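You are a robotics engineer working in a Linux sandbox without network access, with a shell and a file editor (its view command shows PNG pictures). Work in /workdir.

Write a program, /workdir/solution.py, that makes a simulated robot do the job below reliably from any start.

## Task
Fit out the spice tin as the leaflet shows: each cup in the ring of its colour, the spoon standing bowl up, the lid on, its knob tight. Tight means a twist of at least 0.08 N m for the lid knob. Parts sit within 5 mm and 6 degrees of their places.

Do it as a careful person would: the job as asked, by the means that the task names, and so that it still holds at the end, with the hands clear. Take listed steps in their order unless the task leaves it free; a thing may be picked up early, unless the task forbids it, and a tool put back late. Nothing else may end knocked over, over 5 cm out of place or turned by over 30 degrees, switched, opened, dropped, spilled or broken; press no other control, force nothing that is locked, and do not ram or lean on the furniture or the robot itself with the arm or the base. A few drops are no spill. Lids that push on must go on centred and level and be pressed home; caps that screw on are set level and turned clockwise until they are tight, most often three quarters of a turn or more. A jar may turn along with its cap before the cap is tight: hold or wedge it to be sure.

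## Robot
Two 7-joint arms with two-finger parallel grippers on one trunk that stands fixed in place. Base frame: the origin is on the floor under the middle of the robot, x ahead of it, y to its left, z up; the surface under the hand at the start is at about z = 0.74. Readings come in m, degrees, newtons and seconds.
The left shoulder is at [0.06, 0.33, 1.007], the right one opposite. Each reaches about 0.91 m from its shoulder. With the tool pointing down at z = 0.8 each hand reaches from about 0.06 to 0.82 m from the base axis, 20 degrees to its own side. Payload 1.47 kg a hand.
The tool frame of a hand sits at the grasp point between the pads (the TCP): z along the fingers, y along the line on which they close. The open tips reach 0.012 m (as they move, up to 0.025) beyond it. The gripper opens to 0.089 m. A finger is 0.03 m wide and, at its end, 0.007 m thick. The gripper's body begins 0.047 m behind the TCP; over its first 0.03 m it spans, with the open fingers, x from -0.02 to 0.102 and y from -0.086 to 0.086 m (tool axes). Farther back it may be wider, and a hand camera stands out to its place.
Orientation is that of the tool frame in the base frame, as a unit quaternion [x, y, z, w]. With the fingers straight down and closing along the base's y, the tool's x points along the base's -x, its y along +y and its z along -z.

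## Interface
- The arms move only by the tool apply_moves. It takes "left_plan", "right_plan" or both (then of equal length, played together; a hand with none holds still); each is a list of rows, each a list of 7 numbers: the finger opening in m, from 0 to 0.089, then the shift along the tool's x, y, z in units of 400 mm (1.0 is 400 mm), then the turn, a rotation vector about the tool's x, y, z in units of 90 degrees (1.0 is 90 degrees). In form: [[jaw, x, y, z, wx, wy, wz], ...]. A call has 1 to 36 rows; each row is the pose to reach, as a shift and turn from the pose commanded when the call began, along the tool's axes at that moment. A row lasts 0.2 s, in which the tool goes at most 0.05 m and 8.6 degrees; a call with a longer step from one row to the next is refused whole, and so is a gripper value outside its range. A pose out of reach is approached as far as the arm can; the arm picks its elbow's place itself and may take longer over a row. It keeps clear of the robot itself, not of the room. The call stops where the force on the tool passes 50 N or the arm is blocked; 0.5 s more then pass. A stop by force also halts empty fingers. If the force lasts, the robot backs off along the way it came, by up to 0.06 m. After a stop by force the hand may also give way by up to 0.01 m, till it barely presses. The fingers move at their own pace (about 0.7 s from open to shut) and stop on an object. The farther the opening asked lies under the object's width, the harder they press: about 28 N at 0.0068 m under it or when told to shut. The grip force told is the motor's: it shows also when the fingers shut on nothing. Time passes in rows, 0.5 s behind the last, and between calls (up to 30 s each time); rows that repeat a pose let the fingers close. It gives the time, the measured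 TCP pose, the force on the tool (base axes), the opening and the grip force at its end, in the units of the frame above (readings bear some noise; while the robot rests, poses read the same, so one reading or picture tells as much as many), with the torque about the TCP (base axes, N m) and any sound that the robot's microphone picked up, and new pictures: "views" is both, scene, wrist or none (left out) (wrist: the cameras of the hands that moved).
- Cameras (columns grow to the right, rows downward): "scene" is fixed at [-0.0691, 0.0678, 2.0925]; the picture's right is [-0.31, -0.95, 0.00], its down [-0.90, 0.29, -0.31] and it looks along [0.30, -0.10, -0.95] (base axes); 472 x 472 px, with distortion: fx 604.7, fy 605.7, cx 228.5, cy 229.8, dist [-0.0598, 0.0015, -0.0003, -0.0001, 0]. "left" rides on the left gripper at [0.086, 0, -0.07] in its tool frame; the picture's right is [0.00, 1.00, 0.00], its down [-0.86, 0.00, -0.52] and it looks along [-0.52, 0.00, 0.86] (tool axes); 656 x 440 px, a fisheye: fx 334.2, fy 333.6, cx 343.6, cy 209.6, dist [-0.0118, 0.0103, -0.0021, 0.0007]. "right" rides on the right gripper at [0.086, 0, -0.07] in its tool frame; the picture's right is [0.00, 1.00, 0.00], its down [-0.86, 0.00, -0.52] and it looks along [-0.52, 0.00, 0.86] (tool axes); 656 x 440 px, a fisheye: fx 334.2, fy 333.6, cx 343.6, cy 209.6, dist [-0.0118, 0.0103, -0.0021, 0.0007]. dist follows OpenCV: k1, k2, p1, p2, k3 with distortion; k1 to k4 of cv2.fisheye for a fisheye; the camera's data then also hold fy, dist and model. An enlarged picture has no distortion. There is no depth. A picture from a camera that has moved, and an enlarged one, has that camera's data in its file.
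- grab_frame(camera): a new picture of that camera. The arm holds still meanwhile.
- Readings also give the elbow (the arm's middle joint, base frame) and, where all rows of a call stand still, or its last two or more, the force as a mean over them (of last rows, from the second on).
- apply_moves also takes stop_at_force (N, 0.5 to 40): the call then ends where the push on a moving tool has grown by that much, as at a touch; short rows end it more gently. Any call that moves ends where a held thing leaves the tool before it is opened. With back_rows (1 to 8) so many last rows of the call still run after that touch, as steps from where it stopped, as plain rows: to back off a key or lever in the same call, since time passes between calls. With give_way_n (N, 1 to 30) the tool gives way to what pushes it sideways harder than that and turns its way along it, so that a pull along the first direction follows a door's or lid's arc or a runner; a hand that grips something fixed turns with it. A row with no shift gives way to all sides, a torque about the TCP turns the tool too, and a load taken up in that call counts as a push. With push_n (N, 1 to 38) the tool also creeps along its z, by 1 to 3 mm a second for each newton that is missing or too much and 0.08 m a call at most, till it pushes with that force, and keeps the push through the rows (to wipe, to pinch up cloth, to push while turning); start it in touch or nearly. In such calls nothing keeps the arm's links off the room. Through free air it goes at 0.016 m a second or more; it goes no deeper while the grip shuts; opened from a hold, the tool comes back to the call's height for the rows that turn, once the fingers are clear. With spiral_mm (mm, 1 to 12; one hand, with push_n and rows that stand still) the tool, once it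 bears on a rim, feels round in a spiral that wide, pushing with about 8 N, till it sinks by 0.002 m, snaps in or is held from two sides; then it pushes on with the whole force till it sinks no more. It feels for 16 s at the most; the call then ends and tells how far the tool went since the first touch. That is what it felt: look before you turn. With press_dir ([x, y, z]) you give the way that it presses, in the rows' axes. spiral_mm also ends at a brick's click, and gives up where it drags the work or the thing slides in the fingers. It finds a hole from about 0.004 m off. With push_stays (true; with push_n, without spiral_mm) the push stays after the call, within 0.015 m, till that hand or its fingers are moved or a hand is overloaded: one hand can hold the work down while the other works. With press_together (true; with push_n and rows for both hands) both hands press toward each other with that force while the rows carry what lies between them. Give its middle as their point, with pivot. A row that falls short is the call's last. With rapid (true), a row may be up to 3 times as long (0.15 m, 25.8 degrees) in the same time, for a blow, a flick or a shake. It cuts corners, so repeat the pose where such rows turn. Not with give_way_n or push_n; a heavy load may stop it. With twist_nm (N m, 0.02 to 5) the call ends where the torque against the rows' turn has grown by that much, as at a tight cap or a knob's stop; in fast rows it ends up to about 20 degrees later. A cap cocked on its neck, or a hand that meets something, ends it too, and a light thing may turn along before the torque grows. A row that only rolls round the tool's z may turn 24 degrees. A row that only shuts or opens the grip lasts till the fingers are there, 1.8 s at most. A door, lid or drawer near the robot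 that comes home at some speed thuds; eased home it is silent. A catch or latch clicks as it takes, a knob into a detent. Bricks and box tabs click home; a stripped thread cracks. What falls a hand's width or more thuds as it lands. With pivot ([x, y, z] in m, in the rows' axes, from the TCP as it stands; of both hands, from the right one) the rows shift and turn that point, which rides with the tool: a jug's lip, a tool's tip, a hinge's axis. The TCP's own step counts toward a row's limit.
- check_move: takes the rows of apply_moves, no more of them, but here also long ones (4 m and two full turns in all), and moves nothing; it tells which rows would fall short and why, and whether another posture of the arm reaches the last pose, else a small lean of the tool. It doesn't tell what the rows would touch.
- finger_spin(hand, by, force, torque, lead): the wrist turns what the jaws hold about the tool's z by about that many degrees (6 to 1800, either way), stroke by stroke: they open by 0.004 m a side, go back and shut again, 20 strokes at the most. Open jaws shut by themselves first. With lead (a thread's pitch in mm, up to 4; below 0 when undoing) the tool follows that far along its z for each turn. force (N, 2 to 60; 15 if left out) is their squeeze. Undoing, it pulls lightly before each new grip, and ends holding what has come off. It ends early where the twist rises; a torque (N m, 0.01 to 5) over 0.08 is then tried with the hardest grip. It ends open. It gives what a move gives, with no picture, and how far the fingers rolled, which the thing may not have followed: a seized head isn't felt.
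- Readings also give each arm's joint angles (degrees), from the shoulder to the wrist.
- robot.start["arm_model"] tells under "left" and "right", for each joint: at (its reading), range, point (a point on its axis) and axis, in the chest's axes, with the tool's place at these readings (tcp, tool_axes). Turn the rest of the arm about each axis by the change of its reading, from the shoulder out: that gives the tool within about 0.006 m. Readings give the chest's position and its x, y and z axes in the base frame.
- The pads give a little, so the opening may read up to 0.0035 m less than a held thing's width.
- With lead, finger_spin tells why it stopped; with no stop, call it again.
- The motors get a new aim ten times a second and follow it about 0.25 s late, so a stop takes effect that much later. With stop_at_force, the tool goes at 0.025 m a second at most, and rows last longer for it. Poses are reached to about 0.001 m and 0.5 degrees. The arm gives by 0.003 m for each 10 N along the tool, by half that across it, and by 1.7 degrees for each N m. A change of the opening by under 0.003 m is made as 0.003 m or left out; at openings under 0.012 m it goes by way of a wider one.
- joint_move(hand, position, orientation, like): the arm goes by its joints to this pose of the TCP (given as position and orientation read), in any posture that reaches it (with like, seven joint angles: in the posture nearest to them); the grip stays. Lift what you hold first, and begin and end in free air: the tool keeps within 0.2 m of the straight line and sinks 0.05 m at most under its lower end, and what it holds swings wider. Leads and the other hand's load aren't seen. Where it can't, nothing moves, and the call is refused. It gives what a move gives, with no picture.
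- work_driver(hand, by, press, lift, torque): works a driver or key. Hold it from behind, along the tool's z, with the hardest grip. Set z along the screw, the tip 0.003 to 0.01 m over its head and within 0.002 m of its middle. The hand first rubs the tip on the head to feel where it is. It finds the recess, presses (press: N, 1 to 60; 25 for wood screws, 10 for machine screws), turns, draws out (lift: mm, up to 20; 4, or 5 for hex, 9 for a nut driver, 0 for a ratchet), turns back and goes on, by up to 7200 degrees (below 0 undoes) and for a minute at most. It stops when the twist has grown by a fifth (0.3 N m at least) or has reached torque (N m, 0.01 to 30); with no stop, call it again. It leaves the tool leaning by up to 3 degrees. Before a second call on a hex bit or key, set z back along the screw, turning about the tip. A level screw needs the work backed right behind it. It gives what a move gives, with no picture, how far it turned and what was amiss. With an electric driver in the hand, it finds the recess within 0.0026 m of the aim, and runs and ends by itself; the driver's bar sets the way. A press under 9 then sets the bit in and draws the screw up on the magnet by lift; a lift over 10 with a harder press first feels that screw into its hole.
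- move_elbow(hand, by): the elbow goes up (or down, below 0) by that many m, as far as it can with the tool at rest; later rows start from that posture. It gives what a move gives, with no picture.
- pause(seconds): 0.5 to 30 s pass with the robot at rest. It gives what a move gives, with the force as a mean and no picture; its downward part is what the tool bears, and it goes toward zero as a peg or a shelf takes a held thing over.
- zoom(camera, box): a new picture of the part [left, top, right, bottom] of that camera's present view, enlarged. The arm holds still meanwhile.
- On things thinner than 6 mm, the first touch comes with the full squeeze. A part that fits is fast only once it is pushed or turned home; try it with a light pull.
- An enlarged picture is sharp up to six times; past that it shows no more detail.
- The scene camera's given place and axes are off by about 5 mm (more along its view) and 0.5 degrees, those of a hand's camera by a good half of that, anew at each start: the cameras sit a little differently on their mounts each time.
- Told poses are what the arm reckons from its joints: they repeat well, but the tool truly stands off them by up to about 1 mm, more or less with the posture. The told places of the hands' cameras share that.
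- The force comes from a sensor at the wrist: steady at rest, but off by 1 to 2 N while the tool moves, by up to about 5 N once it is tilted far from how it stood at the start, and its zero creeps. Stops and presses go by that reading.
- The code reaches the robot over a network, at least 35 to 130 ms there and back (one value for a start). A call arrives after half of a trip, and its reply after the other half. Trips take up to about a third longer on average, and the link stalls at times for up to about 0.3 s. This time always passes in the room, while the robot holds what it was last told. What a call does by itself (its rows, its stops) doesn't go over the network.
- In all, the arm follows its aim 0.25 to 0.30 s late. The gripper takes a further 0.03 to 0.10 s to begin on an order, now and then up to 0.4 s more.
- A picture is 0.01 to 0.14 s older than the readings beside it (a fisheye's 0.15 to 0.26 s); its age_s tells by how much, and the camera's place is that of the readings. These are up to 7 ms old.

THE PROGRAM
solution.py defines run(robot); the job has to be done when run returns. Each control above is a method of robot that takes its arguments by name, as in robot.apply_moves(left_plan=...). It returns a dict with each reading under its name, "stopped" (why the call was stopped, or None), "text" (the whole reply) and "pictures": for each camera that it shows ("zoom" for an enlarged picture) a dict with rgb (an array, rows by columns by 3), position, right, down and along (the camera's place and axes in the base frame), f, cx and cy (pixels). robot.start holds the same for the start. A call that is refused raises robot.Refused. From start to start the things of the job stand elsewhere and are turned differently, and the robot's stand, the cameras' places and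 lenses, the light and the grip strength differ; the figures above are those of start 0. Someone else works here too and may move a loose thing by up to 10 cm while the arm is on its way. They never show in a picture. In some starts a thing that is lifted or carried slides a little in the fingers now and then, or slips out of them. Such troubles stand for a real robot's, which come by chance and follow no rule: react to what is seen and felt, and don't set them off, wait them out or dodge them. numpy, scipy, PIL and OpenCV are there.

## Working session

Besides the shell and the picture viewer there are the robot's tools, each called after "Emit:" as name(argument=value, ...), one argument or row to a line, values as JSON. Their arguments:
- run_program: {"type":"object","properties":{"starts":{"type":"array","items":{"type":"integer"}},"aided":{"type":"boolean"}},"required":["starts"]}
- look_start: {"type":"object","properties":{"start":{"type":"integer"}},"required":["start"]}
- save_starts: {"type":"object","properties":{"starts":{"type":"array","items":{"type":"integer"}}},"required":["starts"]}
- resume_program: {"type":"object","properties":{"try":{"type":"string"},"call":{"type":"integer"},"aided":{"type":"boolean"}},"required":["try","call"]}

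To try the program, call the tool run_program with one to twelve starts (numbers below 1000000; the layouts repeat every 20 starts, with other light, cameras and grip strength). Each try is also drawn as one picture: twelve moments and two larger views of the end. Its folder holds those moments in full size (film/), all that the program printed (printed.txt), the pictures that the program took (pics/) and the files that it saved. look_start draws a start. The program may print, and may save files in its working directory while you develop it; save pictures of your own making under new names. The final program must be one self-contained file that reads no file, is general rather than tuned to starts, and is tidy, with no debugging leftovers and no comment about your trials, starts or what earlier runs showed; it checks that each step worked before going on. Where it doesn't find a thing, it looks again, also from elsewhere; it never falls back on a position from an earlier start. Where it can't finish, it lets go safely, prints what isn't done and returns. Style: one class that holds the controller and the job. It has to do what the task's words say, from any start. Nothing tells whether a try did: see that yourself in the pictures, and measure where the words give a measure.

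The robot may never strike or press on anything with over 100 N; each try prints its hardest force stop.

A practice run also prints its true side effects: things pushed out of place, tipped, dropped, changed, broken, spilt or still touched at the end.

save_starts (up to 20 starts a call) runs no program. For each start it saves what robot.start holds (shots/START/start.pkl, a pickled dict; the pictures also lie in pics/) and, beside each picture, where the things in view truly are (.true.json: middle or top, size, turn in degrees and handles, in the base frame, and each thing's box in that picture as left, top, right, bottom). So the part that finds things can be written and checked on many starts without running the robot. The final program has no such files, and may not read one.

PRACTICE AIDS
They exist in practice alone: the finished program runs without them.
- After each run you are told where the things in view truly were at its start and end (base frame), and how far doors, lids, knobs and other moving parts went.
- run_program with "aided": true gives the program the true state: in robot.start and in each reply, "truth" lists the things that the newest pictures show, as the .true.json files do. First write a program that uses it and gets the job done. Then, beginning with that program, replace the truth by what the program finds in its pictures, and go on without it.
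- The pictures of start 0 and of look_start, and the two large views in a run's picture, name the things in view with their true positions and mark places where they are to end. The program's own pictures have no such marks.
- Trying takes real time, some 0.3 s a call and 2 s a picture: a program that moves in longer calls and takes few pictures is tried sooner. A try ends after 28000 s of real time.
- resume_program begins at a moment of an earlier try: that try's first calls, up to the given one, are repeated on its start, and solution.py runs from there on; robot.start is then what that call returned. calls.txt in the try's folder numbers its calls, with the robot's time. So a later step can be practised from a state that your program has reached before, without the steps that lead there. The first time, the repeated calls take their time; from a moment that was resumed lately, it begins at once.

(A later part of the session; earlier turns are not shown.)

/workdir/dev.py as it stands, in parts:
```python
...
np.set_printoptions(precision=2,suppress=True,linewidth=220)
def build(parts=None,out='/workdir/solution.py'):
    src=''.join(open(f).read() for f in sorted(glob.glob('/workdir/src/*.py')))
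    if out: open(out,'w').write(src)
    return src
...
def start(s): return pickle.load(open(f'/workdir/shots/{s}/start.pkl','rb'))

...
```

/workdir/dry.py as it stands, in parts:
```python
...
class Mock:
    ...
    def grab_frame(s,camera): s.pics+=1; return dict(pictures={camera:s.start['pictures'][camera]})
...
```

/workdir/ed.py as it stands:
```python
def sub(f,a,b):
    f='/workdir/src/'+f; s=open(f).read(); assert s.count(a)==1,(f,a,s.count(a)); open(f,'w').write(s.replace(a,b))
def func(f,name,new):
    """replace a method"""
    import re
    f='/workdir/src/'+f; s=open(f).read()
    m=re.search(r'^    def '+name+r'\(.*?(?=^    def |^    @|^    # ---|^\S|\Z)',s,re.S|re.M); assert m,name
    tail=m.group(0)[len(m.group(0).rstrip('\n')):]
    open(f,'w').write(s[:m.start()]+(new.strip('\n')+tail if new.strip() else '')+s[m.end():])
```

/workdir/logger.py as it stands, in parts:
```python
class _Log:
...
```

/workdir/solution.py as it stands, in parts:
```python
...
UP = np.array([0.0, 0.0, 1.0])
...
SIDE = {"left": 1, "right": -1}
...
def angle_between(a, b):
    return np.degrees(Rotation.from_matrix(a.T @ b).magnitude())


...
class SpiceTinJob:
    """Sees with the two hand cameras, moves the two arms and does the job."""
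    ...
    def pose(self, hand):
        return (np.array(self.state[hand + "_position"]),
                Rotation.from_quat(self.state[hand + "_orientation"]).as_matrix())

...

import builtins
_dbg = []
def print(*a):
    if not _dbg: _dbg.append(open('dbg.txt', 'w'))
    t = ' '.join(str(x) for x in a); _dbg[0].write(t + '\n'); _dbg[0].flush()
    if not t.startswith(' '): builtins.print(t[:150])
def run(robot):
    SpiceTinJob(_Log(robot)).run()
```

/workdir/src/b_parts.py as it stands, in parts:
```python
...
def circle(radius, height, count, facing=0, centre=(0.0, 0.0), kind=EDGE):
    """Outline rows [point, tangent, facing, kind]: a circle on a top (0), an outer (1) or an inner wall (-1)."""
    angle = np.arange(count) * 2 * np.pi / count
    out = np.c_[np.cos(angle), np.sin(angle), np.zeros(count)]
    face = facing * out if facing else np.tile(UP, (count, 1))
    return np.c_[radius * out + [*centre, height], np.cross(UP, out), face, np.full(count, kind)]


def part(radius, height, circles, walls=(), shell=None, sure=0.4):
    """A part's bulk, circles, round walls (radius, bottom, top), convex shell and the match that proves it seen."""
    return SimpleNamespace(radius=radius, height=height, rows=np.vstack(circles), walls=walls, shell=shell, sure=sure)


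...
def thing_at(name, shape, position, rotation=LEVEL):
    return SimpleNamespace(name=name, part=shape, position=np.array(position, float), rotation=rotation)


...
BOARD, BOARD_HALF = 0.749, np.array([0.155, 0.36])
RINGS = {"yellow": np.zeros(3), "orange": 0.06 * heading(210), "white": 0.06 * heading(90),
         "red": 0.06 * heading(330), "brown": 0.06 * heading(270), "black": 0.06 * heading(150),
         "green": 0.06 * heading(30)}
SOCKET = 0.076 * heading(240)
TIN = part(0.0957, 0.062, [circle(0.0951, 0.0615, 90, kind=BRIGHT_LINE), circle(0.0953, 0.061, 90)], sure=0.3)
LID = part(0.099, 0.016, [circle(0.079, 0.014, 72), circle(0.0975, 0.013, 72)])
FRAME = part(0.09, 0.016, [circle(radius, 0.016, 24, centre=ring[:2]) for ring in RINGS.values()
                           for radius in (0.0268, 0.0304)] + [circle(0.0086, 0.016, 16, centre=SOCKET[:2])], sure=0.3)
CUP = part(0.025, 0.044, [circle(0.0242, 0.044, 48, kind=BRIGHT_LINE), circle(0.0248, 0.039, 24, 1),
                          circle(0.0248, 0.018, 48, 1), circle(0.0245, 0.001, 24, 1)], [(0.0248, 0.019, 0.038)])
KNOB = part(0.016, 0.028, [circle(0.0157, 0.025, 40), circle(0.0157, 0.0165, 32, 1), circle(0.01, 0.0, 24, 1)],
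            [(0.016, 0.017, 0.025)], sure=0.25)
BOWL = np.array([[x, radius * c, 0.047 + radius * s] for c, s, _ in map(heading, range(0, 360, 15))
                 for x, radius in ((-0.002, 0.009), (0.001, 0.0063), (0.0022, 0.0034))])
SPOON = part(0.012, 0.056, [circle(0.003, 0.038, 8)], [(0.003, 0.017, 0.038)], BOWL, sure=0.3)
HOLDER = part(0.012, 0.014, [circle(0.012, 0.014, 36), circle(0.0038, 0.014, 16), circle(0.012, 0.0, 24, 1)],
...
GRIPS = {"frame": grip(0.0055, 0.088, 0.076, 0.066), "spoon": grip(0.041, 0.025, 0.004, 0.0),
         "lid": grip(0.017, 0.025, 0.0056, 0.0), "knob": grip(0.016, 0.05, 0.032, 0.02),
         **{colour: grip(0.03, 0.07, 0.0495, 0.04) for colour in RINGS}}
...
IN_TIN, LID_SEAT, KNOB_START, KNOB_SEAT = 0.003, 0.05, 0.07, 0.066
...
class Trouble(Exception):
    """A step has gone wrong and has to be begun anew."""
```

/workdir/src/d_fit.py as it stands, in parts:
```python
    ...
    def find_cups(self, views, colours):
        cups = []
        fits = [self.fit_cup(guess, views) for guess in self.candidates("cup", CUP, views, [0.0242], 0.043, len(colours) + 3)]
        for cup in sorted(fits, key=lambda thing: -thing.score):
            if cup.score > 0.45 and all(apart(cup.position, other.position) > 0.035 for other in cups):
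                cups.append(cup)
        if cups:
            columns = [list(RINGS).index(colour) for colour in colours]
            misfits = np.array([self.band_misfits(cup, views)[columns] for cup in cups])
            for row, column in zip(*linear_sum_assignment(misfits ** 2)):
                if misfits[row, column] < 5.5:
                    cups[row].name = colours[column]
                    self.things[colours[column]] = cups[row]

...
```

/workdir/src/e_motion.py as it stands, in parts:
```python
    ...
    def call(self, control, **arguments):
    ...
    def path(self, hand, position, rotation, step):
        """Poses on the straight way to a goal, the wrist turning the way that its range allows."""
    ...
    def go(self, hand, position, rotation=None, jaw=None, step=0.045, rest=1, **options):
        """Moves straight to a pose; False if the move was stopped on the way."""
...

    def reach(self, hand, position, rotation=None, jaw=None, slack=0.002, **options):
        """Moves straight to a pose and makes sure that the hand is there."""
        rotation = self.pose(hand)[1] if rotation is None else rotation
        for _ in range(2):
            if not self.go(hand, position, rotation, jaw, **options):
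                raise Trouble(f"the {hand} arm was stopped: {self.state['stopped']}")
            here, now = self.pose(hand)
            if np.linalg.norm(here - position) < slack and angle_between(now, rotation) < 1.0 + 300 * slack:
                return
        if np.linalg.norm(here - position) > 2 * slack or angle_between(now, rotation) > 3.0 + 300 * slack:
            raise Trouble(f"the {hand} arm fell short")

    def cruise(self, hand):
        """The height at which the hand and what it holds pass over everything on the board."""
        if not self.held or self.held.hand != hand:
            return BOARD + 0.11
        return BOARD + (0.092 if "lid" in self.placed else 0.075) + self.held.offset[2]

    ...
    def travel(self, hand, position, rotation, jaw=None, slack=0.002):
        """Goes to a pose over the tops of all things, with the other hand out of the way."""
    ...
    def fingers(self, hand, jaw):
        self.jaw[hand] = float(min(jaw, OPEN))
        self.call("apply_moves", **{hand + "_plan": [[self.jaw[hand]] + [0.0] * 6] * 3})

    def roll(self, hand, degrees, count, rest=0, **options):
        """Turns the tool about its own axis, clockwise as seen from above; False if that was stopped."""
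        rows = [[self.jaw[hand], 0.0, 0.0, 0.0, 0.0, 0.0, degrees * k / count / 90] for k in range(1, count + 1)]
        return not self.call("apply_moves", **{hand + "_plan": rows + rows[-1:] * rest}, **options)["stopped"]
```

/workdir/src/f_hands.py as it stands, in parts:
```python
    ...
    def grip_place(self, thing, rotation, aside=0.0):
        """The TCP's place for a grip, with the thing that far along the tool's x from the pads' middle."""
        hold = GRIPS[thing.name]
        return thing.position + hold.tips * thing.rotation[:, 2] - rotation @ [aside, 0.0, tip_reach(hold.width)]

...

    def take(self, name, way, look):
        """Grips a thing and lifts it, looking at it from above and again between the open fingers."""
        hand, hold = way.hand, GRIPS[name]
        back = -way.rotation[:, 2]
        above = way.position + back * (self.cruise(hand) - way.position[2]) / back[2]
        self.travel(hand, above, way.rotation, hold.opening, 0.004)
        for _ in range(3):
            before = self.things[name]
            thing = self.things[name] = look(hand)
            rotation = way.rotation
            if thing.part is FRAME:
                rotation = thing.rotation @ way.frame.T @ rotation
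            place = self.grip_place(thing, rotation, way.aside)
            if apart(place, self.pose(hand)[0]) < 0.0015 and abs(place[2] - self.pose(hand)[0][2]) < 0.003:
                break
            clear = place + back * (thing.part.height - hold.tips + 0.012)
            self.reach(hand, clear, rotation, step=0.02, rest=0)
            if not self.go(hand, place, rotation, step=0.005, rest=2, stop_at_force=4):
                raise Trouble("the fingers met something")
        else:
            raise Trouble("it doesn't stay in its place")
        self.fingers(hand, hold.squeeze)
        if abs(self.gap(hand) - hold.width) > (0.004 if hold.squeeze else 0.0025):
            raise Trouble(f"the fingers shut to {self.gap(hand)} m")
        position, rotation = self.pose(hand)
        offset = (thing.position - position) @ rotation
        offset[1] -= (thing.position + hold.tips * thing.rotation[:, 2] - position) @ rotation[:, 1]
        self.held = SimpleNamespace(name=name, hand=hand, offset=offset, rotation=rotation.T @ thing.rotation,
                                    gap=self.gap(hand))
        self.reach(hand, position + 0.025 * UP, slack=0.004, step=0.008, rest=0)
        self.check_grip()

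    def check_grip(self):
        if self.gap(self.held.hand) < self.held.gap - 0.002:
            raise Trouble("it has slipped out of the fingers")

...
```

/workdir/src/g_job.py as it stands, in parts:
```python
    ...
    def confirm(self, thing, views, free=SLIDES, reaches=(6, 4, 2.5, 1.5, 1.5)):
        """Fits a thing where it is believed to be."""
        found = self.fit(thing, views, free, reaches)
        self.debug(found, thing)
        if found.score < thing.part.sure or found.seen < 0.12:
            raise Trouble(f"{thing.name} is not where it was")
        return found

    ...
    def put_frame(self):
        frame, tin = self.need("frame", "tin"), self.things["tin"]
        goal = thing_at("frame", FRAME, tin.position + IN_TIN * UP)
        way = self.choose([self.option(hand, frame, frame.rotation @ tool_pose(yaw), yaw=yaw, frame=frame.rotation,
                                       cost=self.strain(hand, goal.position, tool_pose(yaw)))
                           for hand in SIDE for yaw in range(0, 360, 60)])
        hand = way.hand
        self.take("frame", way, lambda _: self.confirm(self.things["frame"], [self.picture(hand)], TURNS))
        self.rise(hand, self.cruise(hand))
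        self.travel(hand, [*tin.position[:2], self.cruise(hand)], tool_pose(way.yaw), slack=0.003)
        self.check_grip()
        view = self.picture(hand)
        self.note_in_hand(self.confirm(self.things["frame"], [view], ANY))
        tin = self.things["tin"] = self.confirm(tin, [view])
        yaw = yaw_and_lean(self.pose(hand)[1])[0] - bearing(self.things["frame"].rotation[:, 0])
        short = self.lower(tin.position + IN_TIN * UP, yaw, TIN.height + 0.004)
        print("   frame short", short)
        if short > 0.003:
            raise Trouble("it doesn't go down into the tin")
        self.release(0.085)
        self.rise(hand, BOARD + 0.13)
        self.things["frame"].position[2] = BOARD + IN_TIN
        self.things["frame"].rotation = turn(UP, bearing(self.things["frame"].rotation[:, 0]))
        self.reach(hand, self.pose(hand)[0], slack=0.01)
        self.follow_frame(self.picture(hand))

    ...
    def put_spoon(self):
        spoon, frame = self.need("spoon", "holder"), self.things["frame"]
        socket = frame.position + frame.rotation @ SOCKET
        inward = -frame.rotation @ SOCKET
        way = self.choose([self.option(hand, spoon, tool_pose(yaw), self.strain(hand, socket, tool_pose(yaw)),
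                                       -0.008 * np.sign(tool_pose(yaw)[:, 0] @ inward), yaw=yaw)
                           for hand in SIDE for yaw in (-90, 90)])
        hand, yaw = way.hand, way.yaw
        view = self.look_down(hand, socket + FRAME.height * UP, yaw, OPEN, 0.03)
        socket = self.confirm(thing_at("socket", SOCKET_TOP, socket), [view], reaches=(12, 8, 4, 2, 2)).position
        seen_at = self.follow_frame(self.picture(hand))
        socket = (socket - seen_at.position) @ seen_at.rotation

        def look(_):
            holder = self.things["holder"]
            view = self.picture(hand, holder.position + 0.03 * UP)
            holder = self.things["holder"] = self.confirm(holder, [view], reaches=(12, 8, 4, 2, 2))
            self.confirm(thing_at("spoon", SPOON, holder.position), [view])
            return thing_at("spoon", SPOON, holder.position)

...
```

```bash
cd /workdir && python3 - <<'E'
import sys; sys.path.insert(0,'/workdir')
from ed import *
sub('b_parts.py','''[circle(0.0157, 0.025, 40), circle(0.0157, 0.0165, 32, 1), circle(0.01, 0.0, 24, 1)],
            [(0.016, 0.017, 0.025)], sure=0.25)''','''[circle(0.0156, 0.026, 40), circle(0.0156, 0.016, 32, 1), circle(0.01, 0.0, 24, 1)],
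            [(0.0158, 0.016, 0.026)], sure=0.25)''')
sub('b_parts.py','BOWL, sure=0.3)','BOWL, sure=0.18)')
sub('d_fit.py','''            for row, column in zip(*linear_sum_assignment(misfits ** 2)):''','''            doubt = np.array([[100 * (1 - cup.score) ** 2] for cup in cups])
            for row, column in zip(*linear_sum_assignment(misfits ** 2 + 2 * doubt)):''')
func('e_motion.py','reach','''
    def reach(self, hand, position, rotation=None, jaw=None, slack=0.002, **options):
        """Moves straight to a pose and makes sure that the hand is there."""
        rotation = self.pose(hand)[1] if rotation is None else rotation
        for _ in range(3):
            if not self.go(hand, position, rotation, jaw, **options):
                raise Trouble(f"the {hand} arm was stopped: {self.state['stopped']}")
            here, now = self.pose(hand)
            if np.linalg.norm(here - position) < slack and angle_between(now, rotation) < 1.0 + 300 * slack:
                return
            if "at its end" in self.state["text"]:
                print("   elbow", self.state[hand + "_joint angles"], self.state[hand + "_elbow"])
                self.call("move_elbow", hand=hand, by=0.1)
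                print("   elbow", self.state[hand + "_joint angles"], self.state[hand + "_elbow"])
        if np.linalg.norm(here - position) > 2 * slack or angle_between(now, rotation) > 3.0 + 300 * slack:
            raise Trouble(f"the {hand} arm fell short")
''')
func('f_hands.py','take','''
    def take(self, name, way, look):
        """Grips a thing and lifts it, looking at it again at each stage of the way down."""
        hand, hold = way.hand, GRIPS[name]
        back = -way.rotation[:, 2]
        above = way.position + back * (self.cruise(hand) - way.position[2]) / back[2]
        self.travel(hand, above, way.rotation, hold.opening, 0.004)
        for stage in range(5):
            thing = self.things[name] = look(hand)
            rotation = way.rotation
            if thing.part is FRAME:
                rotation = thing.rotation @ way.frame.T @ rotation
            place = self.grip_place(thing, rotation, way.aside)
            off = (place - self.pose(hand)[0]) @ rotation
            if np.linalg.norm(off[:2]) < 0.002 and abs(off[2]) < 0.003:
                break
            if stage == 0 or np.linalg.norm(off[:2]) > 0.004:
                self.reach(hand, place + back * (thing.part.height - hold.tips + 0.015), rotation, step=0.02)
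            elif not self.go(hand, place, rotation, step=0.005, rest=2, stop_at_force=4):
                raise Trouble("the fingers met something")
        else:
            raise Trouble("it doesn't stay in its place")
        self.fingers(hand, hold.squeeze)
        if abs(self.gap(hand) - hold.width) > (0.004 if hold.squeeze else 0.0025):
            raise Trouble(f"the fingers shut to {self.gap(hand)} m")
        position, rotation = self.pose(hand)
        offset = (thing.position - position) @ rotation
        offset[1] -= (thing.position + hold.tips * thing.rotation[:, 2] - position) @ rotation[:, 1]
        self.held = SimpleNamespace(name=name, hand=hand, offset=offset, rotation=rotation.T @ thing.rotation,
                                    gap=self.gap(hand))
        self.reach(hand, position + 0.025 * UP, slack=0.004, step=0.008, rest=0)
        self.check_grip()
''')
sub('g_job.py','''        if short > 0.003:
            raise Trouble("it doesn't go down over the stud")''','''        if short > 0.003:
            seated = self.pose(hand)[0][2] - short
            self.roll(hand, 0, 3, push_n=9, spiral_mm=5)
            print("   spiral", self.state["text"][-300:])
            if self.pose(hand)[0][2] > seated + 0.003:
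                raise Trouble("it doesn't go down over the stud")''')
sub('g_job.py','''            self.confirm(thing_at("spoon", SPOON, holder.position), [view])
''','''            self.confirm(thing_at("spoon", SPOON, holder.position), [view], reaches=(8, 5, 3, 2, 2))
''')
sub('g_job.py','[view], reaches=(12, 8, 4, 2, 2))\n\n    def ways_round','[view], reaches=(8, 5, 3, 2, 2))\n\n    def ways_round')
sub('g_job.py','''            for _ in range(3):
                try:
                    step()''','''            if name in self.placed:
                continue
            for _ in range(7):
                try:
                    step()''')
E
cat > mk.py <<'E'
"""dev build: logging proxy, prints go to dbg.txt, only troubles are printed. mk.py [n placed, for resume]"""
import sys
from dev import build
n=int(sys.argv[1]) if len(sys.argv)>1 else 0
src=build(out=None)+open('/workdir/logger.py').read()+'''
import builtins
_dbg = []
def print(*a):
    if not _dbg: _dbg.append(open('dbg.txt', 'w'))
    t = ' '.join(str(x) for x in a); _dbg[0].write(t + '\\n'); _dbg[0].flush()
    if not t.startswith(' '): builtins.print(t[:110])
def run(robot):
    log = _Log(robot)
    if robot.start.get('clock', 1) > 0:
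        log.start = dict(log.pause(seconds=0.5), pictures={h: log.grab_frame(camera=h)['pictures'][h] for h in SIDE})
    job = SpiceTinJob(log)
    if robot.start.get('clock', 1) > 0:
        exec(%r)
    job.run()
''' % (open('/workdir/seed.py').read().replace('@N',str(n)).replace('@TIN',sys.argv[2] if len(sys.argv)>2 else '0,0'))
open('/workdir/solution.py','w').write(src)
E
cat > seed.py <<'E'
tin = np.array([@TIN, BOARD])
job.placed = ["frame", *RINGS, "spoon", "lid"][:@N]
job.things["tin"] = thing_at("tin", TIN, tin)
job.board_middle = tin - [0.05, 0, 0]
for name in job.placed:
    job.things[name] = (thing_at(name, FRAME, tin + IN_TIN * UP) if name == "frame" else thing_at(name, LID, tin + LID_SEAT * UP) if name == "lid"
                        else thing_at(name, SPOON, tin + IN_TIN * UP + SOCKET) if name == "spoon" else thing_at(name, CUP, tin + IN_TIN * UP + RINGS[name]))
E
python3 mk.py 4 0.507,-0.01; tail -32 runs/017_start208/calls.txt | head -8
```

```text
191 327.5 s check_move
192 331.1 s apply_moves
193 331.1 s grab_frame
194 332.3 s apply_moves
195 334.5 s apply_moves
196 334.6 s grab_frame
197 336.0 s apply_moves
198 337.4 s apply_moves
```

Emit:
resume_program(
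  try="017_start208",
  call=200,
  aided=true,
)

```text
start 208: the program ran to its end; ended at 740 s after 253 calls; force stops 0; side effects: none; picture: runs/018_start208/film.png
truly, at the start (base frame, m): cup frame middle [0.506, 0.23, 0.757], turned -90.0 degrees; turmeric cup middle [0.314, -0.19, 0.771], turned 178.0 degrees; chilli cup middle [0.344, 0.078, 0.771], turned -90.0 degrees; cardamom cup middle [0.365, -0.257, 0.771], turned -178.0 degrees; salt cup middle [0.357, 0.279, 0.771], turned 35.0 degrees; peppercorn cup middle [0.344, -0.01, 0.771], turned -90.0 degrees; masala cup middle [0.313, 0.157, 0.771], turned 107.0 degrees; clove cup middle [0.325, -0.109, 0.771], turned 126.0 degrees; spice spoon middle [0.411, -0.135, 0.777], turned -90.0 degrees; spice tin lid middle [0.506, -0.255, 0.763], turned -90.0 degrees; lid knob middle [0.411, 0.118, 0.763], turned -90.0 degrees; spice tin middle [0.506, -0.01, 0.78], turned -90.0 degrees; spice board middle [0.456, -0.01, 0.751], turned -90.0 degrees; yellow napkin middle [0.626, 0.515, 0.756], its own corners [[0.667, 0.55, 0.741], [0.71, 0.447, 0.75], [0.633, 0.386, 0.741], [0.494, 0.622, 0.741]], 34% lying open; spice tin leaflet middle [0.761, 0.116, 0.873], turned -97.0 degrees
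truly, at the end (base frame, m): cup frame middle [0.507, -0.01, 0.76], turned -89.0 degrees; turmeric cup middle [0.507, -0.01, 0.774], turned 178.0 degrees; chilli cup middle [0.558, -0.04, 0.774], turned -60.0 degrees; cardamom cup middle [0.559, 0.021, 0.774], turned -174.0 degrees; salt cup middle [0.507, 0.05, 0.774], turned 35.0 degrees; peppercorn cup middle [0.454, 0.02, 0.774], turned -90.0 degrees; masala cup middle [0.455, -0.04, 0.774], turned 62.0 degrees; clove cup middle [0.507, -0.069, 0.774], turned 126.0 degrees; spice spoon middle [0.47, -0.077, 0.78], turned -90.0 degrees; spice tin lid middle [0.506, -0.011, 0.813], turned -88.0 degrees; lid knob middle [0.506, -0.011, 0.829], turned 54.0 degrees; yellow napkin middle [0.626, 0.515, 0.756], its own corners [[0.667, 0.55, 0.741], [0.71, 0.447, 0.75], [0.633, 0.386, 0.741], [0.494, 0.622, 0.741]], 34% lying open
TROUBLE black: the right arm was stopped: stopped in row 4 (right hand): the held thing left the tool; the com
The spice tin is fitted out.
```

```bash
cd /workdir && python3 t13.py runs/018_start208; grep -n TROUBLE runs/018_start208/dbg.txt; T=$(grep TROUBLE runs/018_start208/dbg.txt | awk '{print $NF}'); python3 tl.py 018_start208 $(python3 -c "print($T-8,$T+2)") | cut -c1-170; tail -22 runs/018_start208/dbg.txt | cut -c1-120; python3 mk.py
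```

```text
208 chilli/r 50.0 25N; clove/r 49.6 24N; peppercorn/r 50.0 26N LOST; peppercorn/r 50.0 27N; cardamom/r 50.0 25N; spoon/r 4.0 26N; lid/r 5.6 27N; knob/l 30.8 28N
36:TROUBLE black: the right arm was stopped: stopped in row 4 (right hand): the held thing left the tool; the commanded pose is now the measured one 445.6
68 439.0 r 13  [0.3377, -0.0077, 0.8599] yaw -30 lean [0. 0.] F [0.7, 0.4, 0.6] gap 0.07 g 0.0  
69 grab_frame right 
70 440.3 r 3  [0.3385, -0.0074, 0.83] yaw -30 lean [ 0. -0.] F [0.7, 0.3, 0.6] gap 0.07 g 0.1  
71 grab_frame right 
72 442.7 r 8 {'stop_at_force': 4} [0.3392, -0.0076, 0.8021] yaw -30 lean [ 0. -0.] F [0.5, 0.4, 0.5] gap 0.07 g 0.0  
73 grab_frame right 
74 444.4 r 3  [0.3392, -0.0075, 0.8021] yaw -30 lean [ 0. -0.] F [0.5, 0.5, 0.7] gap 0.05 g 26.3  
75 445.6 r 4  [0.3393, -0.0077, 0.8274] yaw -30 lean [ 0. -0.] F [0.4, 0.5, 0.6] gap 0.04 g 0.0 stopped in row 4 (right hand): the held thing left the tool; the comma 
76 446.6 r 2  [0.3391, -0.0077, 0.8592] yaw -30 lean [ 0. -0.] F [0.7, 0.3, 0.1] gap 0.04 g 0.1  
   fit knob 606s [-0.1 -0.4  0. ] tilt 0.0 score 0.42 seen 0.71
   fit lid 616s [-0.4 -0.2  0. ] tilt 0.0 score 0.87 seen 0.81
   fit knob 616s [0.2 0.  0.3] tilt 0.2 score 0.33 seen 0.44
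   lower 0.0067 True
   lower -0.0001 True
   knob short -9.993756643489338e-05 [-0.2, -0.4, 0.5]
   stroke 210 [0.5053, -0.0109, 0.8586] [-2.8, 1.0, 9.5] [-0.13, -0.03, 0.01] None
   stroke 420 [0.5052, -0.0116, 0.8581] [-1.4, -0.7, 9.7] [0.03, 0.0, 0.0] None
   stroke 631 [0.5049, -0.0113, 0.8579] [-1.1, 1.0, 9.7] [0.18, 0.02, 0.0] None
   stroke 840 [0.5044, -0.0126, 0.857] [-2.8, -0.8, 10.7] [0.25, 0.04, -0.01] None
   stroke 1051 [0.5039, -0.0123, 0.8568] [-2.5, 0.0, 8.5] [0.07, 0.08, 0.01] None
   stroke 1261 [0.5043, -0.0123, 0.8572] [-2.4, -1.5, 9.0] [0.15, 0.17, 0.01] None
   stroke 1422 [0.5052, -0.0119, 0.8555] [0.3, 0.2, 0.8] [0.1, -0.05, -0.03] stopped in row 17 (left hand): the torque g
   twist 0.08 [-3.0, 3.1, 13.3]
   twist 0.1 [-4.0, 3.8, 15.2]
   twist 0.12 [-3.6, 3.9, 15.5]
   twist 0.12 [-2.6, 3.2, 13.4]
   twist 0.12 [-2.8, 3.4, 13.8]
   twist 0.13 [-1.6, 3.5, 13.3]
   twist 0.18 [-3.4, 3.2, 13.6]
   fit knob 736s [-1.1 -4.3 -3. ] tilt 0.0 score 0.38 seen 0.69
The spice tin is fitted out.
```

Emit:
run_program(
  starts=[212,213,214,215,216,217,218,219,220,221,222,223],
  aided=true,
)

```text
start 212: the program ran to its end; ended at 480 s after 306 calls; force stops 0; side effects: none; picture: runs/019_start212/film.png
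truly, at the start (base frame, m): cup frame middle [0.606, 0.23, 0.757], turned -90.0 degrees; turmeric cup middle [0.391, -0.213, 0.769], turned -68.0 degrees; chilli cup middle [0.428, 0.101, 0.771], turned -6.0 degrees; cardamom cup middle [0.42, -0.322, 0.771], turned -38.0 degrees; salt cup middle [0.43, 0.331, 0.771], turned 162.0 degrees; peppercorn cup middle [0.452, 0.018, 0.771], turned 27.0 degrees; masala cup middle [0.444, 0.166, 0.771], turned -90.0 degrees; clove cup middle [0.444, -0.098, 0.771], turned -90.0 degrees; spice spoon middle [0.511, -0.135, 0.777], turned -90.0 degrees; spice tin lid middle [0.606, -0.255, 0.763], turned -90.0 degrees; lid knob middle [0.511, 0.118, 0.763], turned -90.0 degrees; spice board middle [0.556, -0.01, 0.751], turned -90.0 degrees; spice tin middle [0.606, -0.01, 0.78], turned -90.0 degrees
truly, at the end (base frame, m): cup frame middle [0.609, -0.011, 0.76], turned -90.0 degrees; turmeric cup middle [0.608, -0.011, 0.774], turned -68.0 degrees; chilli cup middle [0.661, -0.041, 0.774], turned -6.0 degrees; cardamom cup middle [0.661, 0.02, 0.774], turned -38.0 degrees; salt cup middle [0.609, 0.049, 0.774], turned 162.0 degrees; peppercorn cup middle [0.557, 0.018, 0.774], turned 27.0 degrees; masala cup middle [0.557, -0.041, 0.774], turned -119.0 degrees; clove cup middle [0.608, -0.07, 0.774], turned -105.0 degrees; spice spoon middle [0.571, -0.077, 0.78], turned -90.0 degrees; spice tin lid middle [0.608, -0.01, 0.813], turned -89.0 degrees; lid knob middle [0.608, -0.01, 0.829], turned 61.0 degrees
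The spice tin is fitted out.

start 213: the program ran to its end; ended at 519 s after 330 calls; force stops 0; side effects: none; picture: runs/019_start213/film.png
truly, at the start (base frame, m): cup frame middle [0.556, 0.28, 0.757], turned -90.0 degrees; turmeric cup middle [0.394, -0.136, 0.771], turned -90.0 degrees; chilli cup middle [0.394, 0.128, 0.771], turned -90.0 degrees; cardamom cup middle [0.373, -0.219, 0.771], turned 147.0 degrees; salt cup middle [0.373, 0.33, 0.771], turned -18.0 degrees; peppercorn cup middle [0.394, 0.04, 0.771], turned -90.0 degrees; masala cup middle [0.382, 0.242, 0.771], turned -156.0 degrees; clove cup middle [0.394, -0.048, 0.771], turned -90.0 degrees; spice spoon middle [0.461, -0.085, 0.777], turned -90.0 degrees; spice tin lid middle [0.552, -0.234, 0.763], turned -94.0 degrees; lid knob middle [0.461, 0.168, 0.763], turned -90.0 degrees; spice tin middle [0.556, 0.04, 0.78], turned -90.0 degrees; spice board middle [0.506, 0.04, 0.751], turned -90.0 degrees; spice tin leaflet middle [0.827, 0.02, 0.873], turned -76.0 degrees
truly, at the end (base frame, m): cup frame middle [0.558, 0.038, 0.76], turned -90.0 degrees; turmeric cup middle [0.557, 0.038, 0.774], turned -90.0 degrees; chilli cup middle [0.609, 0.009, 0.774], turned -59.0 degrees; cardamom cup middle [0.61, 0.068, 0.774], turned 147.0 degrees; salt cup middle [0.557, 0.098, 0.774], turned -17.0 degrees; peppercorn cup middle [0.506, 0.067, 0.774], turned -90.0 degrees; masala cup middle [0.506, 0.008, 0.774], turned -156.0 degrees; clove cup middle [0.558, -0.021, 0.774], turned -105.0 degrees; spice spoon middle [0.519, -0.028, 0.78], turned -90.0 degrees; spice tin lid middle [0.558, 0.04, 0.813], turned -94.0 degrees; lid knob middle [0.558, 0.04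, 0.829], turned 62.0 degrees
TROUBLE frame: frame is not where it was 64.5
The spice tin is fitted out.

start 214: the program ran to its end; ended at 512 s after 332 calls; force stops 0; side effects: none; picture: runs/019_start214/film.png
truly, at the start (base frame, m): cup frame middle [0.556, 0.18, 0.757], turned -90.0 degrees; turmeric cup middle [0.383, -0.402, 0.771], turned -102.0 degrees; chilli cup middle [0.361, 0.198, 0.771], turned -83.0 degrees; cardamom cup middle [0.394, -0.324, 0.771], turned -90.0 degrees; salt cup middle [0.39, 0.281, 0.771], turned -149.0 degrees; peppercorn cup middle [0.394, -0.06, 0.771], turned -90.0 degrees; masala cup middle [0.363, 0.125, 0.771], turned 24.0 degrees; clove cup middle [0.379, -0.221, 0.771], turned 86.0 degrees; spice spoon middle [0.461, -0.185, 0.777], turned -90.0 degrees; spice tin lid middle [0.556, -0.305, 0.763], turned -90.0 degrees; lid knob middle [0.461, 0.068, 0.763], turned -90.0 degrees; spice tin middle [0.556, -0.06, 0.78], turned -90.0 degrees; spice board middle [0.506, -0.06, 0.751], turned -90.0 degrees
truly, at the end (base frame, m): cup frame middle [0.559, -0.059, 0.76], turned -90.0 degrees; turmeric cup middle [0.558, -0.06, 0.774], turned -103.0 degrees; chilli cup middle [0.61, -0.09, 0.774], turned -82.0 degrees; cardamom cup middle [0.611, -0.028, 0.774], turned -91.0 degrees; salt cup middle [0.558, 0.0, 0.774], turned -150.0 degrees; peppercorn cup middle [0.506, -0.03, 0.774], turned -89.0 degrees; masala cup middle [0.506, -0.09, 0.774], turned 9.0 degrees; clove cup middle [0.558, -0.119, 0.774], turned 86.0 degrees; spice spoon middle [0.521, -0.125, 0.78], turned -90.0 degrees; spice tin lid middle [0.558, -0.059, 0.813], turned -89.0 degrees; lid knob middle [0.558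, -0.059, 0.829], turned 104.0 degrees
TROUBLE frame: frame is not where it was 59.7
The spice tin is fitted out.

start 215: the program ran to its end; ended at 415 s after 221 calls; force stops 0; side effects: none; picture: runs/019_start215/film.png
truly, at the start (base frame, m): cup frame middle [0.506, 0.13, 0.757], turned -90.0 degrees; turmeric cup middle [0.344, -0.286, 0.771], turned -90.0 degrees; chilli cup middle [0.327, -0.033, 0.771], turned 52.0 degrees; cardamom cup middle [0.29, -0.379, 0.768], turned 25.0 degrees; salt cup middle [0.306, 0.208, 0.771], turned 171.0 degrees; peppercorn cup middle [0.344, -0.11, 0.771], turned -90.0 degrees; masala cup middle [0.292, 0.068, 0.769], turned 102.0 degrees; clove cup middle [0.326, -0.192, 0.771], turned 42.0 degrees; spice spoon middle [0.411, -0.235, 0.777], turned -90.0 degrees; spice tin lid middle [0.506, -0.355, 0.763], turned -90.0 degrees; lid knob middle [0.375, 0.08, 0.763], turned 110.0 degrees; spice tin middle [0.506, -0.11, 0.78], turned -90.0 degrees; spice board middle [0.456, -0.11, 0.751], turned -90.0 degrees; yellow napkin middle [0.626, 0.415, 0.756], its own corners [[0.666, 0.45, 0.741], [0.71, 0.347, 0.75], [0.632, 0.286, 0.741], [0.493, 0.523, 0.741]], 34% lying open
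truly, at the end (base frame, m): cup frame middle [0.508, -0.111, 0.76], turned -90.0 degrees; turmeric cup middle [0.508, -0.111, 0.774], turned -90.0 degrees; chilli cup middle [0.327, -0.033, 0.771], turned 52.0 degrees; cardamom cup middle [0.29, -0.379, 0.768], turned 25.0 degrees; salt cup middle [0.306, 0.208, 0.771], turned 171.0 degrees; peppercorn cup middle [0.344, -0.11, 0.771], turned -90.0 degrees; masala cup middle [0.292, 0.068, 0.769], turned 102.0 degrees; clove cup middle [0.326, -0.192, 0.771], turned 42.0 degrees; spice spoon middle [0.411, -0.235, 0.777], turned -90.0 degrees; spice tin lid middle [0.506, -0.355, 0.763], turned -90.0 degrees; lid knob middle [0.375, 0.08, 0.763], turned 110.0 degrees; yellow napkin middle [0.626, 0.415, 0.756], its own corners [[0.666, 0.45, 0.741], [0.71, 0.347, 0.75], [0.632, 0.286, 0.741], [0.493, 0.523, 0.741]], 34% lying open
TROUBLE yellow: yellow is not where it was 111.4
TROUBLE yellow: yellow is not found 145.7
TROUBLE yellow: yellow is not found 188.5
TROUBLE yellow: yellow is not found 231.5
TROUBLE yellow: yellow is not found 274.5
TROUBLE yellow: yellow is not found 317.1
TROUBLE yellow: yellow is not found 361.1
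Not done: yellow, orange, white, red, brown, black, green, spoon, lid, knob

start 216: the program ran to its end; ended at 492 s after 336 calls; force stops 0; side effects: none; picture: runs/019_start216/film.png
truly, at the start (base frame, m): cup frame middle [0.444, 0.197, 0.757], turned 6.0 degrees; turmeric cup middle [0.294, -0.338, 0.771], turned -4.0 degrees; chilli cup middle [0.294, 0.078, 0.771], turned -90.0 degrees; cardamom cup middle [0.317, -0.224, 0.771], turned 178.0 degrees; salt cup middle [0.239, 0.241, 0.768], turned -127.0 degrees; peppercorn cup middle [0.261, -0.021, 0.771], turned -123.0 degrees; masala cup middle [0.294, 0.166, 0.771], turned -90.0 degrees; clove cup middle [0.253, -0.115, 0.771], turned 117.0 degrees; spice spoon middle [0.361, -0.135, 0.777], turned -90.0 degrees; spice tin lid middle [0.456, -0.255, 0.763], turned -90.0 degrees; lid knob middle [0.26, 0.339, 0.763], turned 153.0 degrees; yellow napkin middle [0.576, 0.515, 0.756], its own corners [[0.617, 0.55, 0.741], [0.66, 0.447, 0.75], [0.583, 0.386, 0.741], [0.444, 0.622, 0.741]], 34% lying open; spice tin middle [0.456, -0.01, 0.78], turned -90.0 degrees; spice board middle [0.406, -0.01, 0.751], turned -90.0 degrees; spice tin leaflet middle [0.714, -0.12, 0.873], turned -99.0 degrees
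truly, at the end (base frame, m): cup frame middle [0.457, -0.011, 0.76], turned -90.0 degrees; turmeric cup middle [0.457, -0.012, 0.774], turned -4.0 degrees; chilli cup middle [0.509, -0.041, 0.774], turned -90.0 degrees; cardamom cup middle [0.51, 0.019, 0.774], turned 178.0 degrees; salt cup middle [0.457, 0.049, 0.774], turned 127.0 degrees; peppercorn cup middle [0.405, 0.02, 0.774], turned -93.0 degrees; masala cup middle [0.405, -0.041, 0.774], turned -120.0 degrees; clove cup middle [0.457, -0.07, 0.774], turned 117.0 degrees; spice spoon middle [0.419, -0.077, 0.78], turned -90.0 degrees; spice tin lid middle [0.457, -0.011, 0.813], turned -86.0 degrees; lid knob middle [0.457, -0.011, 0.829], turned -35.0 degrees; yellow napkin middle [0.576, 0.515, 0.756], its own corners [[0.617, 0.55, 0.741], [0.66, 0.447, 0.75], [0.583, 0.386, 0.741], [0.444, 0.622, 0.741]], 34% lying open
The spice tin is fitted out.

start 217: the program ran to its end; ended at 517 s after 329 calls; force stops 0; side effects: none; picture: runs/019_start217/film.png
truly, at the start (base frame, m): cup frame middle [0.556, 0.18, 0.757], turned -90.0 degrees; turmeric cup middle [0.394, -0.236, 0.771], turned -90.0 degrees; chilli cup middle [0.394, 0.028, 0.771], turned -90.0 degrees; cardamom cup middle [0.409, -0.358, 0.771], turned 127.0 degrees; salt cup middle [0.423, 0.208, 0.771], turned -5.0 degrees; peppercorn cup middle [0.394, -0.06, 0.771], turned -90.0 degrees; masala cup middle [0.394, 0.116, 0.771], turned -90.0 degrees; clove cup middle [0.353, -0.14, 0.771], turned 180.0 degrees; spice spoon middle [0.461, -0.185, 0.777], turned -90.0 degrees; spice tin lid middle [0.556, -0.305, 0.763], turned -90.0 degrees; lid knob middle [0.461, 0.068, 0.763], turned -90.0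 degrees; spice tin middle [0.556, -0.06, 0.78], turned -90.0 degrees; spice board middle [0.506, -0.06, 0.751], turned -90.0 degrees; spice tin leaflet middle [0.824, 0.005, 0.873], turned -90.0 degrees
truly, at the end (base frame, m): cup frame middle [0.558, -0.058, 0.76], turned -91.0 degrees; turmeric cup middle [0.558, -0.059, 0.774], turned -90.0 degrees; chilli cup middle [0.609, -0.088, 0.774], turned -61.0 degrees; cardamom cup middle [0.611, -0.028, 0.774], turned 127.0 degrees; salt cup middle [0.558, 0.002, 0.774], turned -5.0 degrees; peppercorn cup middle [0.507, -0.028, 0.774], turned -90.0 degrees; masala cup middle [0.505, -0.088, 0.774], turned -105.0 degrees; clove cup middle [0.557, -0.118, 0.774], turned 180.0 degrees; spice spoon middle [0.52, -0.123, 0.78], turned -90.0 degrees; spice tin lid middle [0.558, -0.06, 0.813], turned -88.0 degrees; lid knob middle [0.558, -0.06, 0.829], turned 111.0 degrees
TROUBLE frame: frame is not where it was 59.9
The spice tin is fitted out.

start 218: the program ran to its end; ended at 465 s after 302 calls; force stops 0; side effects: none; picture: runs/019_start218/film.png
truly, at the start (base frame, m): cup frame middle [0.506, 0.13, 0.757], turned -90.0 degrees; turmeric cup middle [0.333, -0.245, 0.771], turned -156.0 degrees; chilli cup middle [0.344, -0.022, 0.771], turned -90.0 degrees; cardamom cup middle [0.31, -0.426, 0.771], turned 75.0 degrees; salt cup middle [0.375, 0.189, 0.771], turned 49.0 degrees; peppercorn cup middle [0.344, -0.11, 0.771], turned -90.0 degrees; masala cup middle [0.344, 0.066, 0.771], turned -90.0 degrees; clove cup middle [0.341, -0.354, 0.771], turned -167.0 degrees; spice spoon middle [0.411, -0.235, 0.777], turned -90.0 degrees; spice tin lid middle [0.506,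 -0.355, 0.763], turned -90.0 degrees; lid knob middle [0.411, 0.018, 0.763], turned -90.0 degrees; spice tin middle [0.506, -0.11, 0.78], turned -90.0 degrees; spice board middle [0.456, -0.11, 0.751], turned -90.0 degrees; yellow napkin middle [0.626, 0.415, 0.756], its own corners [[0.666, 0.45, 0.741], [0.71, 0.347, 0.75], [0.632, 0.286, 0.741], [0.493, 0.523, 0.741]], 34% lying open
truly, at the end (base frame, m): cup frame middle [0.509, -0.11, 0.76], turned -91.0 degrees; turmeric cup middle [0.509, -0.11, 0.774], turned -155.0 degrees; chilli cup middle [0.56, -0.14, 0.774], turned -61.0 degrees; cardamom cup middle [0.562, -0.08, 0.774], turned 74.0 degrees; salt cup middle [0.509, -0.051, 0.774], turned 48.0 degrees; peppercorn cup middle [0.458, -0.08, 0.774], turned -91.0 degrees; masala cup middle [0.457, -0.139, 0.774], turned -106.0 degrees; clove cup middle [0.509, -0.169, 0.774], turned -168.0 degrees; spice spoon middle [0.47, -0.175, 0.78], turned -90.0 degrees; spice tin lid middle [0.508, -0.109, 0.813], turned -89.0 degrees; lid knob middle [0.508, -0.109, 0.829], turned 103.0 degrees; yellow napkin middle [0.626, 0.415, 0.756], its own corners [[0.666, 0.45, 0.741], [0.71, 0.347, 0.75], [0.632, 0.286, 0.741], [0.493, 0.523, 0.741]], 34% lying open
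The spice tin is fitted out.

start 219: the program ran to its end; ended at 460 s after 298 calls; force stops 0; side effects: none; picture: runs/019_start219/film.png
truly, at the start (base frame, m): cup frame middle [0.563, 0.057, 0.757], turned -176.0 degrees; turmeric cup middle [0.398, -0.381, 0.771], turned 140.0 degrees; chilli cup middle [0.394, -0.072, 0.771], turned -90.0 degrees; cardamom cup middle [0.368, -0.508, 0.771], turned 146.0 degrees; salt cup middle [0.394, 0.176, 0.771], turned 165.0 degrees; peppercorn cup middle [0.379, -0.185, 0.771], turned 174.0 degrees; masala cup middle [0.353, 0.095, 0.771], turned 102.0 degrees; clove cup middle [0.398, -0.262, 0.771], turned 29.0 degrees; spice spoon middle [0.461, -0.285, 0.777], turned -90.0 degrees; spice tin lid middle [0.556, -0.405, 0.763], turned -90.0 degrees; lid knob middle [0.43, 0.084, 0.763], turned -106.0 degrees; spice board middle [0.506, -0.16, 0.751], turned -90.0 degrees; spice tin middle [0.556, -0.16, 0.78], turned -90.0 degrees; yellow napkin middle [0.676, 0.365, 0.756], its own corners [[0.716, 0.4, 0.741], [0.76, 0.297, 0.75], [0.682, 0.236, 0.741], [0.543, 0.473, 0.741]], 34% lying open
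truly, at the end (base frame, m): cup frame middle [0.558, -0.159, 0.76], turned -90.0 degrees; turmeric cup middle [0.558, -0.159, 0.774], turned 139.0 degrees; chilli cup middle [0.611, -0.189, 0.774], turned -90.0 degrees; cardamom cup middle [0.611, -0.128, 0.774], turned 146.0 degrees; salt cup middle [0.558, -0.098, 0.774], turned 165.0 degrees; masala cup middle [0.506, -0.189, 0.774], turned 102.0 degrees; clove cup middle [0.559, -0.218, 0.774], turned -1.0 degrees; spice spoon middle [0.521, -0.225, 0.78], turned -90.0 degrees; spice tin lid middle [0.558, -0.16, 0.813], turned -87.0 degrees; lid knob middle [0.558, -0.16, 0.829], turned 80.0 degrees
The spice tin is fitted out.

start 220: the program ran to its end; ended at 477 s after 299 calls; force stops 0; side effects: none; picture: runs/019_start220/film.png
truly, at the start (base frame, m): cup frame middle [0.456, 0.18, 0.757], turned -90.0 degrees; turmeric cup middle [0.253, -0.25, 0.771], turned 149.0 degrees; chilli cup middle [0.301, 0.078, 0.771], turned -93.0 degrees; cardamom cup middle [0.285, -0.39, 0.771], turned 126.0 degrees; salt cup middle [0.261, 0.246, 0.771], turned 64.0 degrees; peppercorn cup middle [0.277, -0.045, 0.771], turned -178.0 degrees; masala cup middle [0.282, 0.16, 0.771], turned 97.0 degrees; clove cup middle [0.276, -0.154, 0.771], turned 74.0 degrees; spice spoon middle [0.361, -0.185, 0.777], turned -90.0 degrees; spice tin lid middle [0.449, -0.317, 0.763], turned -176.0 degrees; lid knob middle [0.361, 0.068, 0.763], turned -90.0 degrees; spice tin middle [0.456, -0.06, 0.78], turned -90.0 degrees; yellow napkin middle [0.576, 0.465, 0.756], its own corners [[0.617, 0.5, 0.741], [0.66, 0.397, 0.75], [0.583, 0.336, 0.741], [0.444, 0.572, 0.741]], 34% lying open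; spice board middle [0.406, -0.06, 0.751], turned -90.0 degrees; spice tin leaflet middle [0.73, -0.104, 0.873], turned -99.0 degrees
truly, at the end (base frame, m): cup frame middle [0.457, -0.059, 0.76], turned -90.0 degrees; turmeric cup middle [0.456, -0.06, 0.774], turned 150.0 degrees; chilli cup middle [0.508, -0.089, 0.774], turned -94.0 degrees; salt cup middle [0.457, 0.001, 0.774], turned 65.0 degrees; peppercorn cup middle [0.404, -0.028, 0.774], turned -163.0 degrees; masala cup middle [0.405, -0.09, 0.774], turned 69.0 degrees; clove cup middle [0.457, -0.118, 0.774], turned 75.0 degrees; spice spoon middle [0.419, -0.125, 0.78], turned -90.0 degrees; spice tin lid middle [0.457, -0.059, 0.813], turned -171.0 degrees; lid knob middle [0.457, -0.059, 0.829], turned 102.0 degrees; yellow napkin middle [0.576, 0.465, 0.756], its own corners [[0.617, 0.5, 0.741], [0.66, 0.397, 0.75], [0.583, 0.336, 0.741], [0.444, 0.572, 0.741]], 34% lying open
The spice tin is fitted out.

start 221: the program ran to its end; ended at 586 s after 377 calls; force stops 0; side effects: none; picture: runs/019_start221/film.png
truly, at the start (base frame, m): cup frame middle [0.556, 0.08, 0.757], turned -90.0 degrees; turmeric cup middle [0.341, -0.323, 0.769], turned 20.0 degrees; chilli cup middle [0.357, -0.069, 0.771], turned -161.0 degrees; cardamom cup middle [0.364, -0.414, 0.771], turned -7.0 degrees; salt cup middle [0.357, 0.168, 0.771], turned -87.0 degrees; peppercorn cup middle [0.394, -0.16, 0.771], turned -90.0 degrees; masala cup middle [0.387, 0.01, 0.771], turned -166.0 degrees; clove cup middle [0.394, -0.248, 0.771], turned -90.0 degrees; spice spoon middle [0.461, -0.285, 0.777], turned -90.0 degrees; spice tin lid middle [0.556, -0.405, 0.763],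 turned -90.0 degrees; lid knob middle [0.461, -0.032, 0.763], turned -90.0 degrees; spice tin middle [0.556, -0.16, 0.78], turned -90.0 degrees; spice board middle [0.506, -0.16, 0.751], turned -90.0 degrees; yellow napkin middle [0.676, 0.365, 0.756], its own corners [[0.716, 0.4, 0.741], [0.76, 0.297, 0.75], [0.682, 0.236, 0.741], [0.543, 0.473, 0.741]], 34% lying open
truly, at the end (base frame, m): cup frame middle [0.558, -0.158, 0.76], turned -91.0 degrees; turmeric cup middle [0.557, -0.158, 0.774], turned 18.0 degrees; chilli cup middle [0.61, -0.189, 0.774], turned -162.0 degrees; cardamom cup middle [0.61, -0.129, 0.774], turned -8.0 degrees; salt cup middle [0.558, -0.098, 0.774], turned -87.0 degrees; peppercorn cup middle [0.507, -0.128, 0.774], turned -91.0 degrees; masala cup middle [0.504, -0.188, 0.774], turned -166.0 degrees; clove cup middle [0.556, -0.218, 0.774], turned 179.0 degrees; spice spoon middle [0.519, -0.224, 0.78], turned -90.0 degrees; spice tin lid middle [0.557, -0.159, 0.813], turned -133.0 degrees; lid knob middle [0.557, -0.159, 0.829], turned 119.0 degrees
TROUBLE brown: it doesn't go down into its ring 219.7
TROUBLE spoon: spoon is not found 357.1
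The spice tin is fitted out.

start 222: the program ran to its end; ended at 340 s after 172 calls; force stops 0; side effects: none; picture: runs/019_start222/film.png
truly, at the start (base frame, m): cup frame middle [0.556, 0.08, 0.757], turned -90.0 degrees; turmeric cup middle [0.377, -0.354, 0.771], turned -4.0 degrees; chilli cup middle [0.394, -0.072, 0.771], turned -90.0 degrees; cardamom cup middle [0.36, -0.471, 0.771], turned 165.0 degrees; salt cup middle [0.424, 0.057, 0.771], turned 48.0 degrees; peppercorn cup middle [0.37, -0.162, 0.771], turned -113.0 degrees; masala cup middle [0.34, 0.014, 0.768], turned -89.0 degrees; clove cup middle [0.394, -0.248, 0.771], turned -90.0 degrees; spice spoon middle [0.461, -0.285, 0.777], turned -90.0 degrees; spice tin lid middle [0.556, -0.405, 0.763], turned -90.0 degrees; lid knob middle [0.461, -0.032, 0.763], turned -90.0 degrees; spice tin middle [0.556, -0.16, 0.78], turned -90.0 degrees; spice board middle [0.506, -0.16, 0.751], turned -90.0 degrees; spice tin leaflet middle [0.834, -0.136, 0.873], turned -81.0 degrees
truly, at the end (base frame, m): cup frame middle [0.554, 0.012, 0.789], turned -88.0 degrees; turmeric cup middle [0.377, -0.354, 0.771], turned -4.0 degrees; chilli cup middle [0.394, -0.072, 0.771], turned -90.0 degrees; cardamom cup middle [0.36, -0.471, 0.771], turned 165.0 degrees; salt cup middle [0.424, 0.057, 0.771], turned 48.0 degrees; peppercorn cup middle [0.37, -0.162, 0.771], turned -113.0 degrees; masala cup middle [0.34, 0.014, 0.768], turned -89.0 degrees; clove cup middle [0.394, -0.248, 0.771], turned -90.0 degrees; spice spoon middle [0.461, -0.285, 0.777], turned -90.0 degrees; spice tin lid middle [0.556, -0.405, 0.763], turned -90.0 degrees; lid knob middle [0.461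, -0.032, 0.763], turned -90.0 degrees
TROUBLE frame: frame is not where it was 66.8
TROUBLE recovering: the right arm was stopped: stopped in row 3 (right hand): the held thing left the tool; th
TROUBLE frame: frame is not where it was 77.8
TROUBLE recovering: the right arm was stopped: stopped in row 2 (right hand): the held thing left the tool; th
TROUBLE frame: frame is not where it was 92.8
TROUBLE frame: frame is not found 140.7
TROUBLE frame: frame is not found 186.0
TROUBLE frame: frame is not found 231.9
TROUBLE frame: frame is not found 278.1
Not done: frame, yellow, orange, white, red, brown, black, green, spoon, lid, knob

start 223: the program ran to its end; ended at 495 s after 327 calls; force stops 0; side effects: none; picture: runs/019_start223/film.png
truly, at the start (base frame, m): cup frame middle [0.465, 0.164, 0.757], turned -112.0 degrees; turmeric cup middle [0.276, -0.286, 0.771], turned 1.0 degrees; chilli cup middle [0.259, -0.02, 0.771], turned 36.0 degrees; cardamom cup middle [0.294, -0.374, 0.771], turned -90.0 degrees; salt cup middle [0.253, 0.176, 0.771], turned -59.0 degrees; peppercorn cup middle [0.253, -0.108, 0.771], turned 89.0 degrees; masala cup middle [0.242, 0.084, 0.769], turned 73.0 degrees; clove cup middle [0.294, -0.198, 0.771], turned -90.0 degrees; spice spoon middle [0.361, -0.235, 0.777], turned -90.0 degrees; spice tin lid middle [0.456, -0.355, 0.763], turned -90.0 degrees; lid knob middle [0.361, 0.018, 0.763], turned -90.0 degrees; spice tin middle [0.456, -0.11, 0.78], turned -90.0 degrees; spice board middle [0.406, -0.11, 0.751], turned -90.0 degrees; spice tin leaflet middle [0.754, -0.146, 0.873], turned -70.0 degrees
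truly, at the end (base frame, m): cup frame middle [0.457, -0.109, 0.76], turned -90.0 degrees; turmeric cup middle [0.456, -0.11, 0.774], turned 1.0 degrees; chilli cup middle [0.508, -0.139, 0.774], turned 51.0 degrees; cardamom cup middle [0.51, -0.08, 0.774], turned -91.0 degrees; salt cup middle [0.457, -0.049, 0.774], turned -60.0 degrees; peppercorn cup middle [0.406, -0.079, 0.774], turned 88.0 degrees; masala cup middle [0.405, -0.139, 0.774], turned 71.0 degrees; clove cup middle [0.456, -0.169, 0.774], turned -106.0 degrees; spice spoon middle [0.419, -0.175, 0.78], turned -90.0 degrees; spice tin lid middle [0.458, -0.11, 0.813], turned -88.0 degrees; lid knob middle [0.458, -0.11, 0.829], turned 112.0 degrees; yellow napkin middle [0.576, 0.415, 0.756], its own corners [[0.616, 0.45, 0.741], [0.66, 0.347, 0.75], [0.582, 0.286, 0.741], [0.443, 0.523, 0.741]], 34% lying open
TROUBLE lid: lid is not where it was 288.3
The spice tin is fitted out.
```

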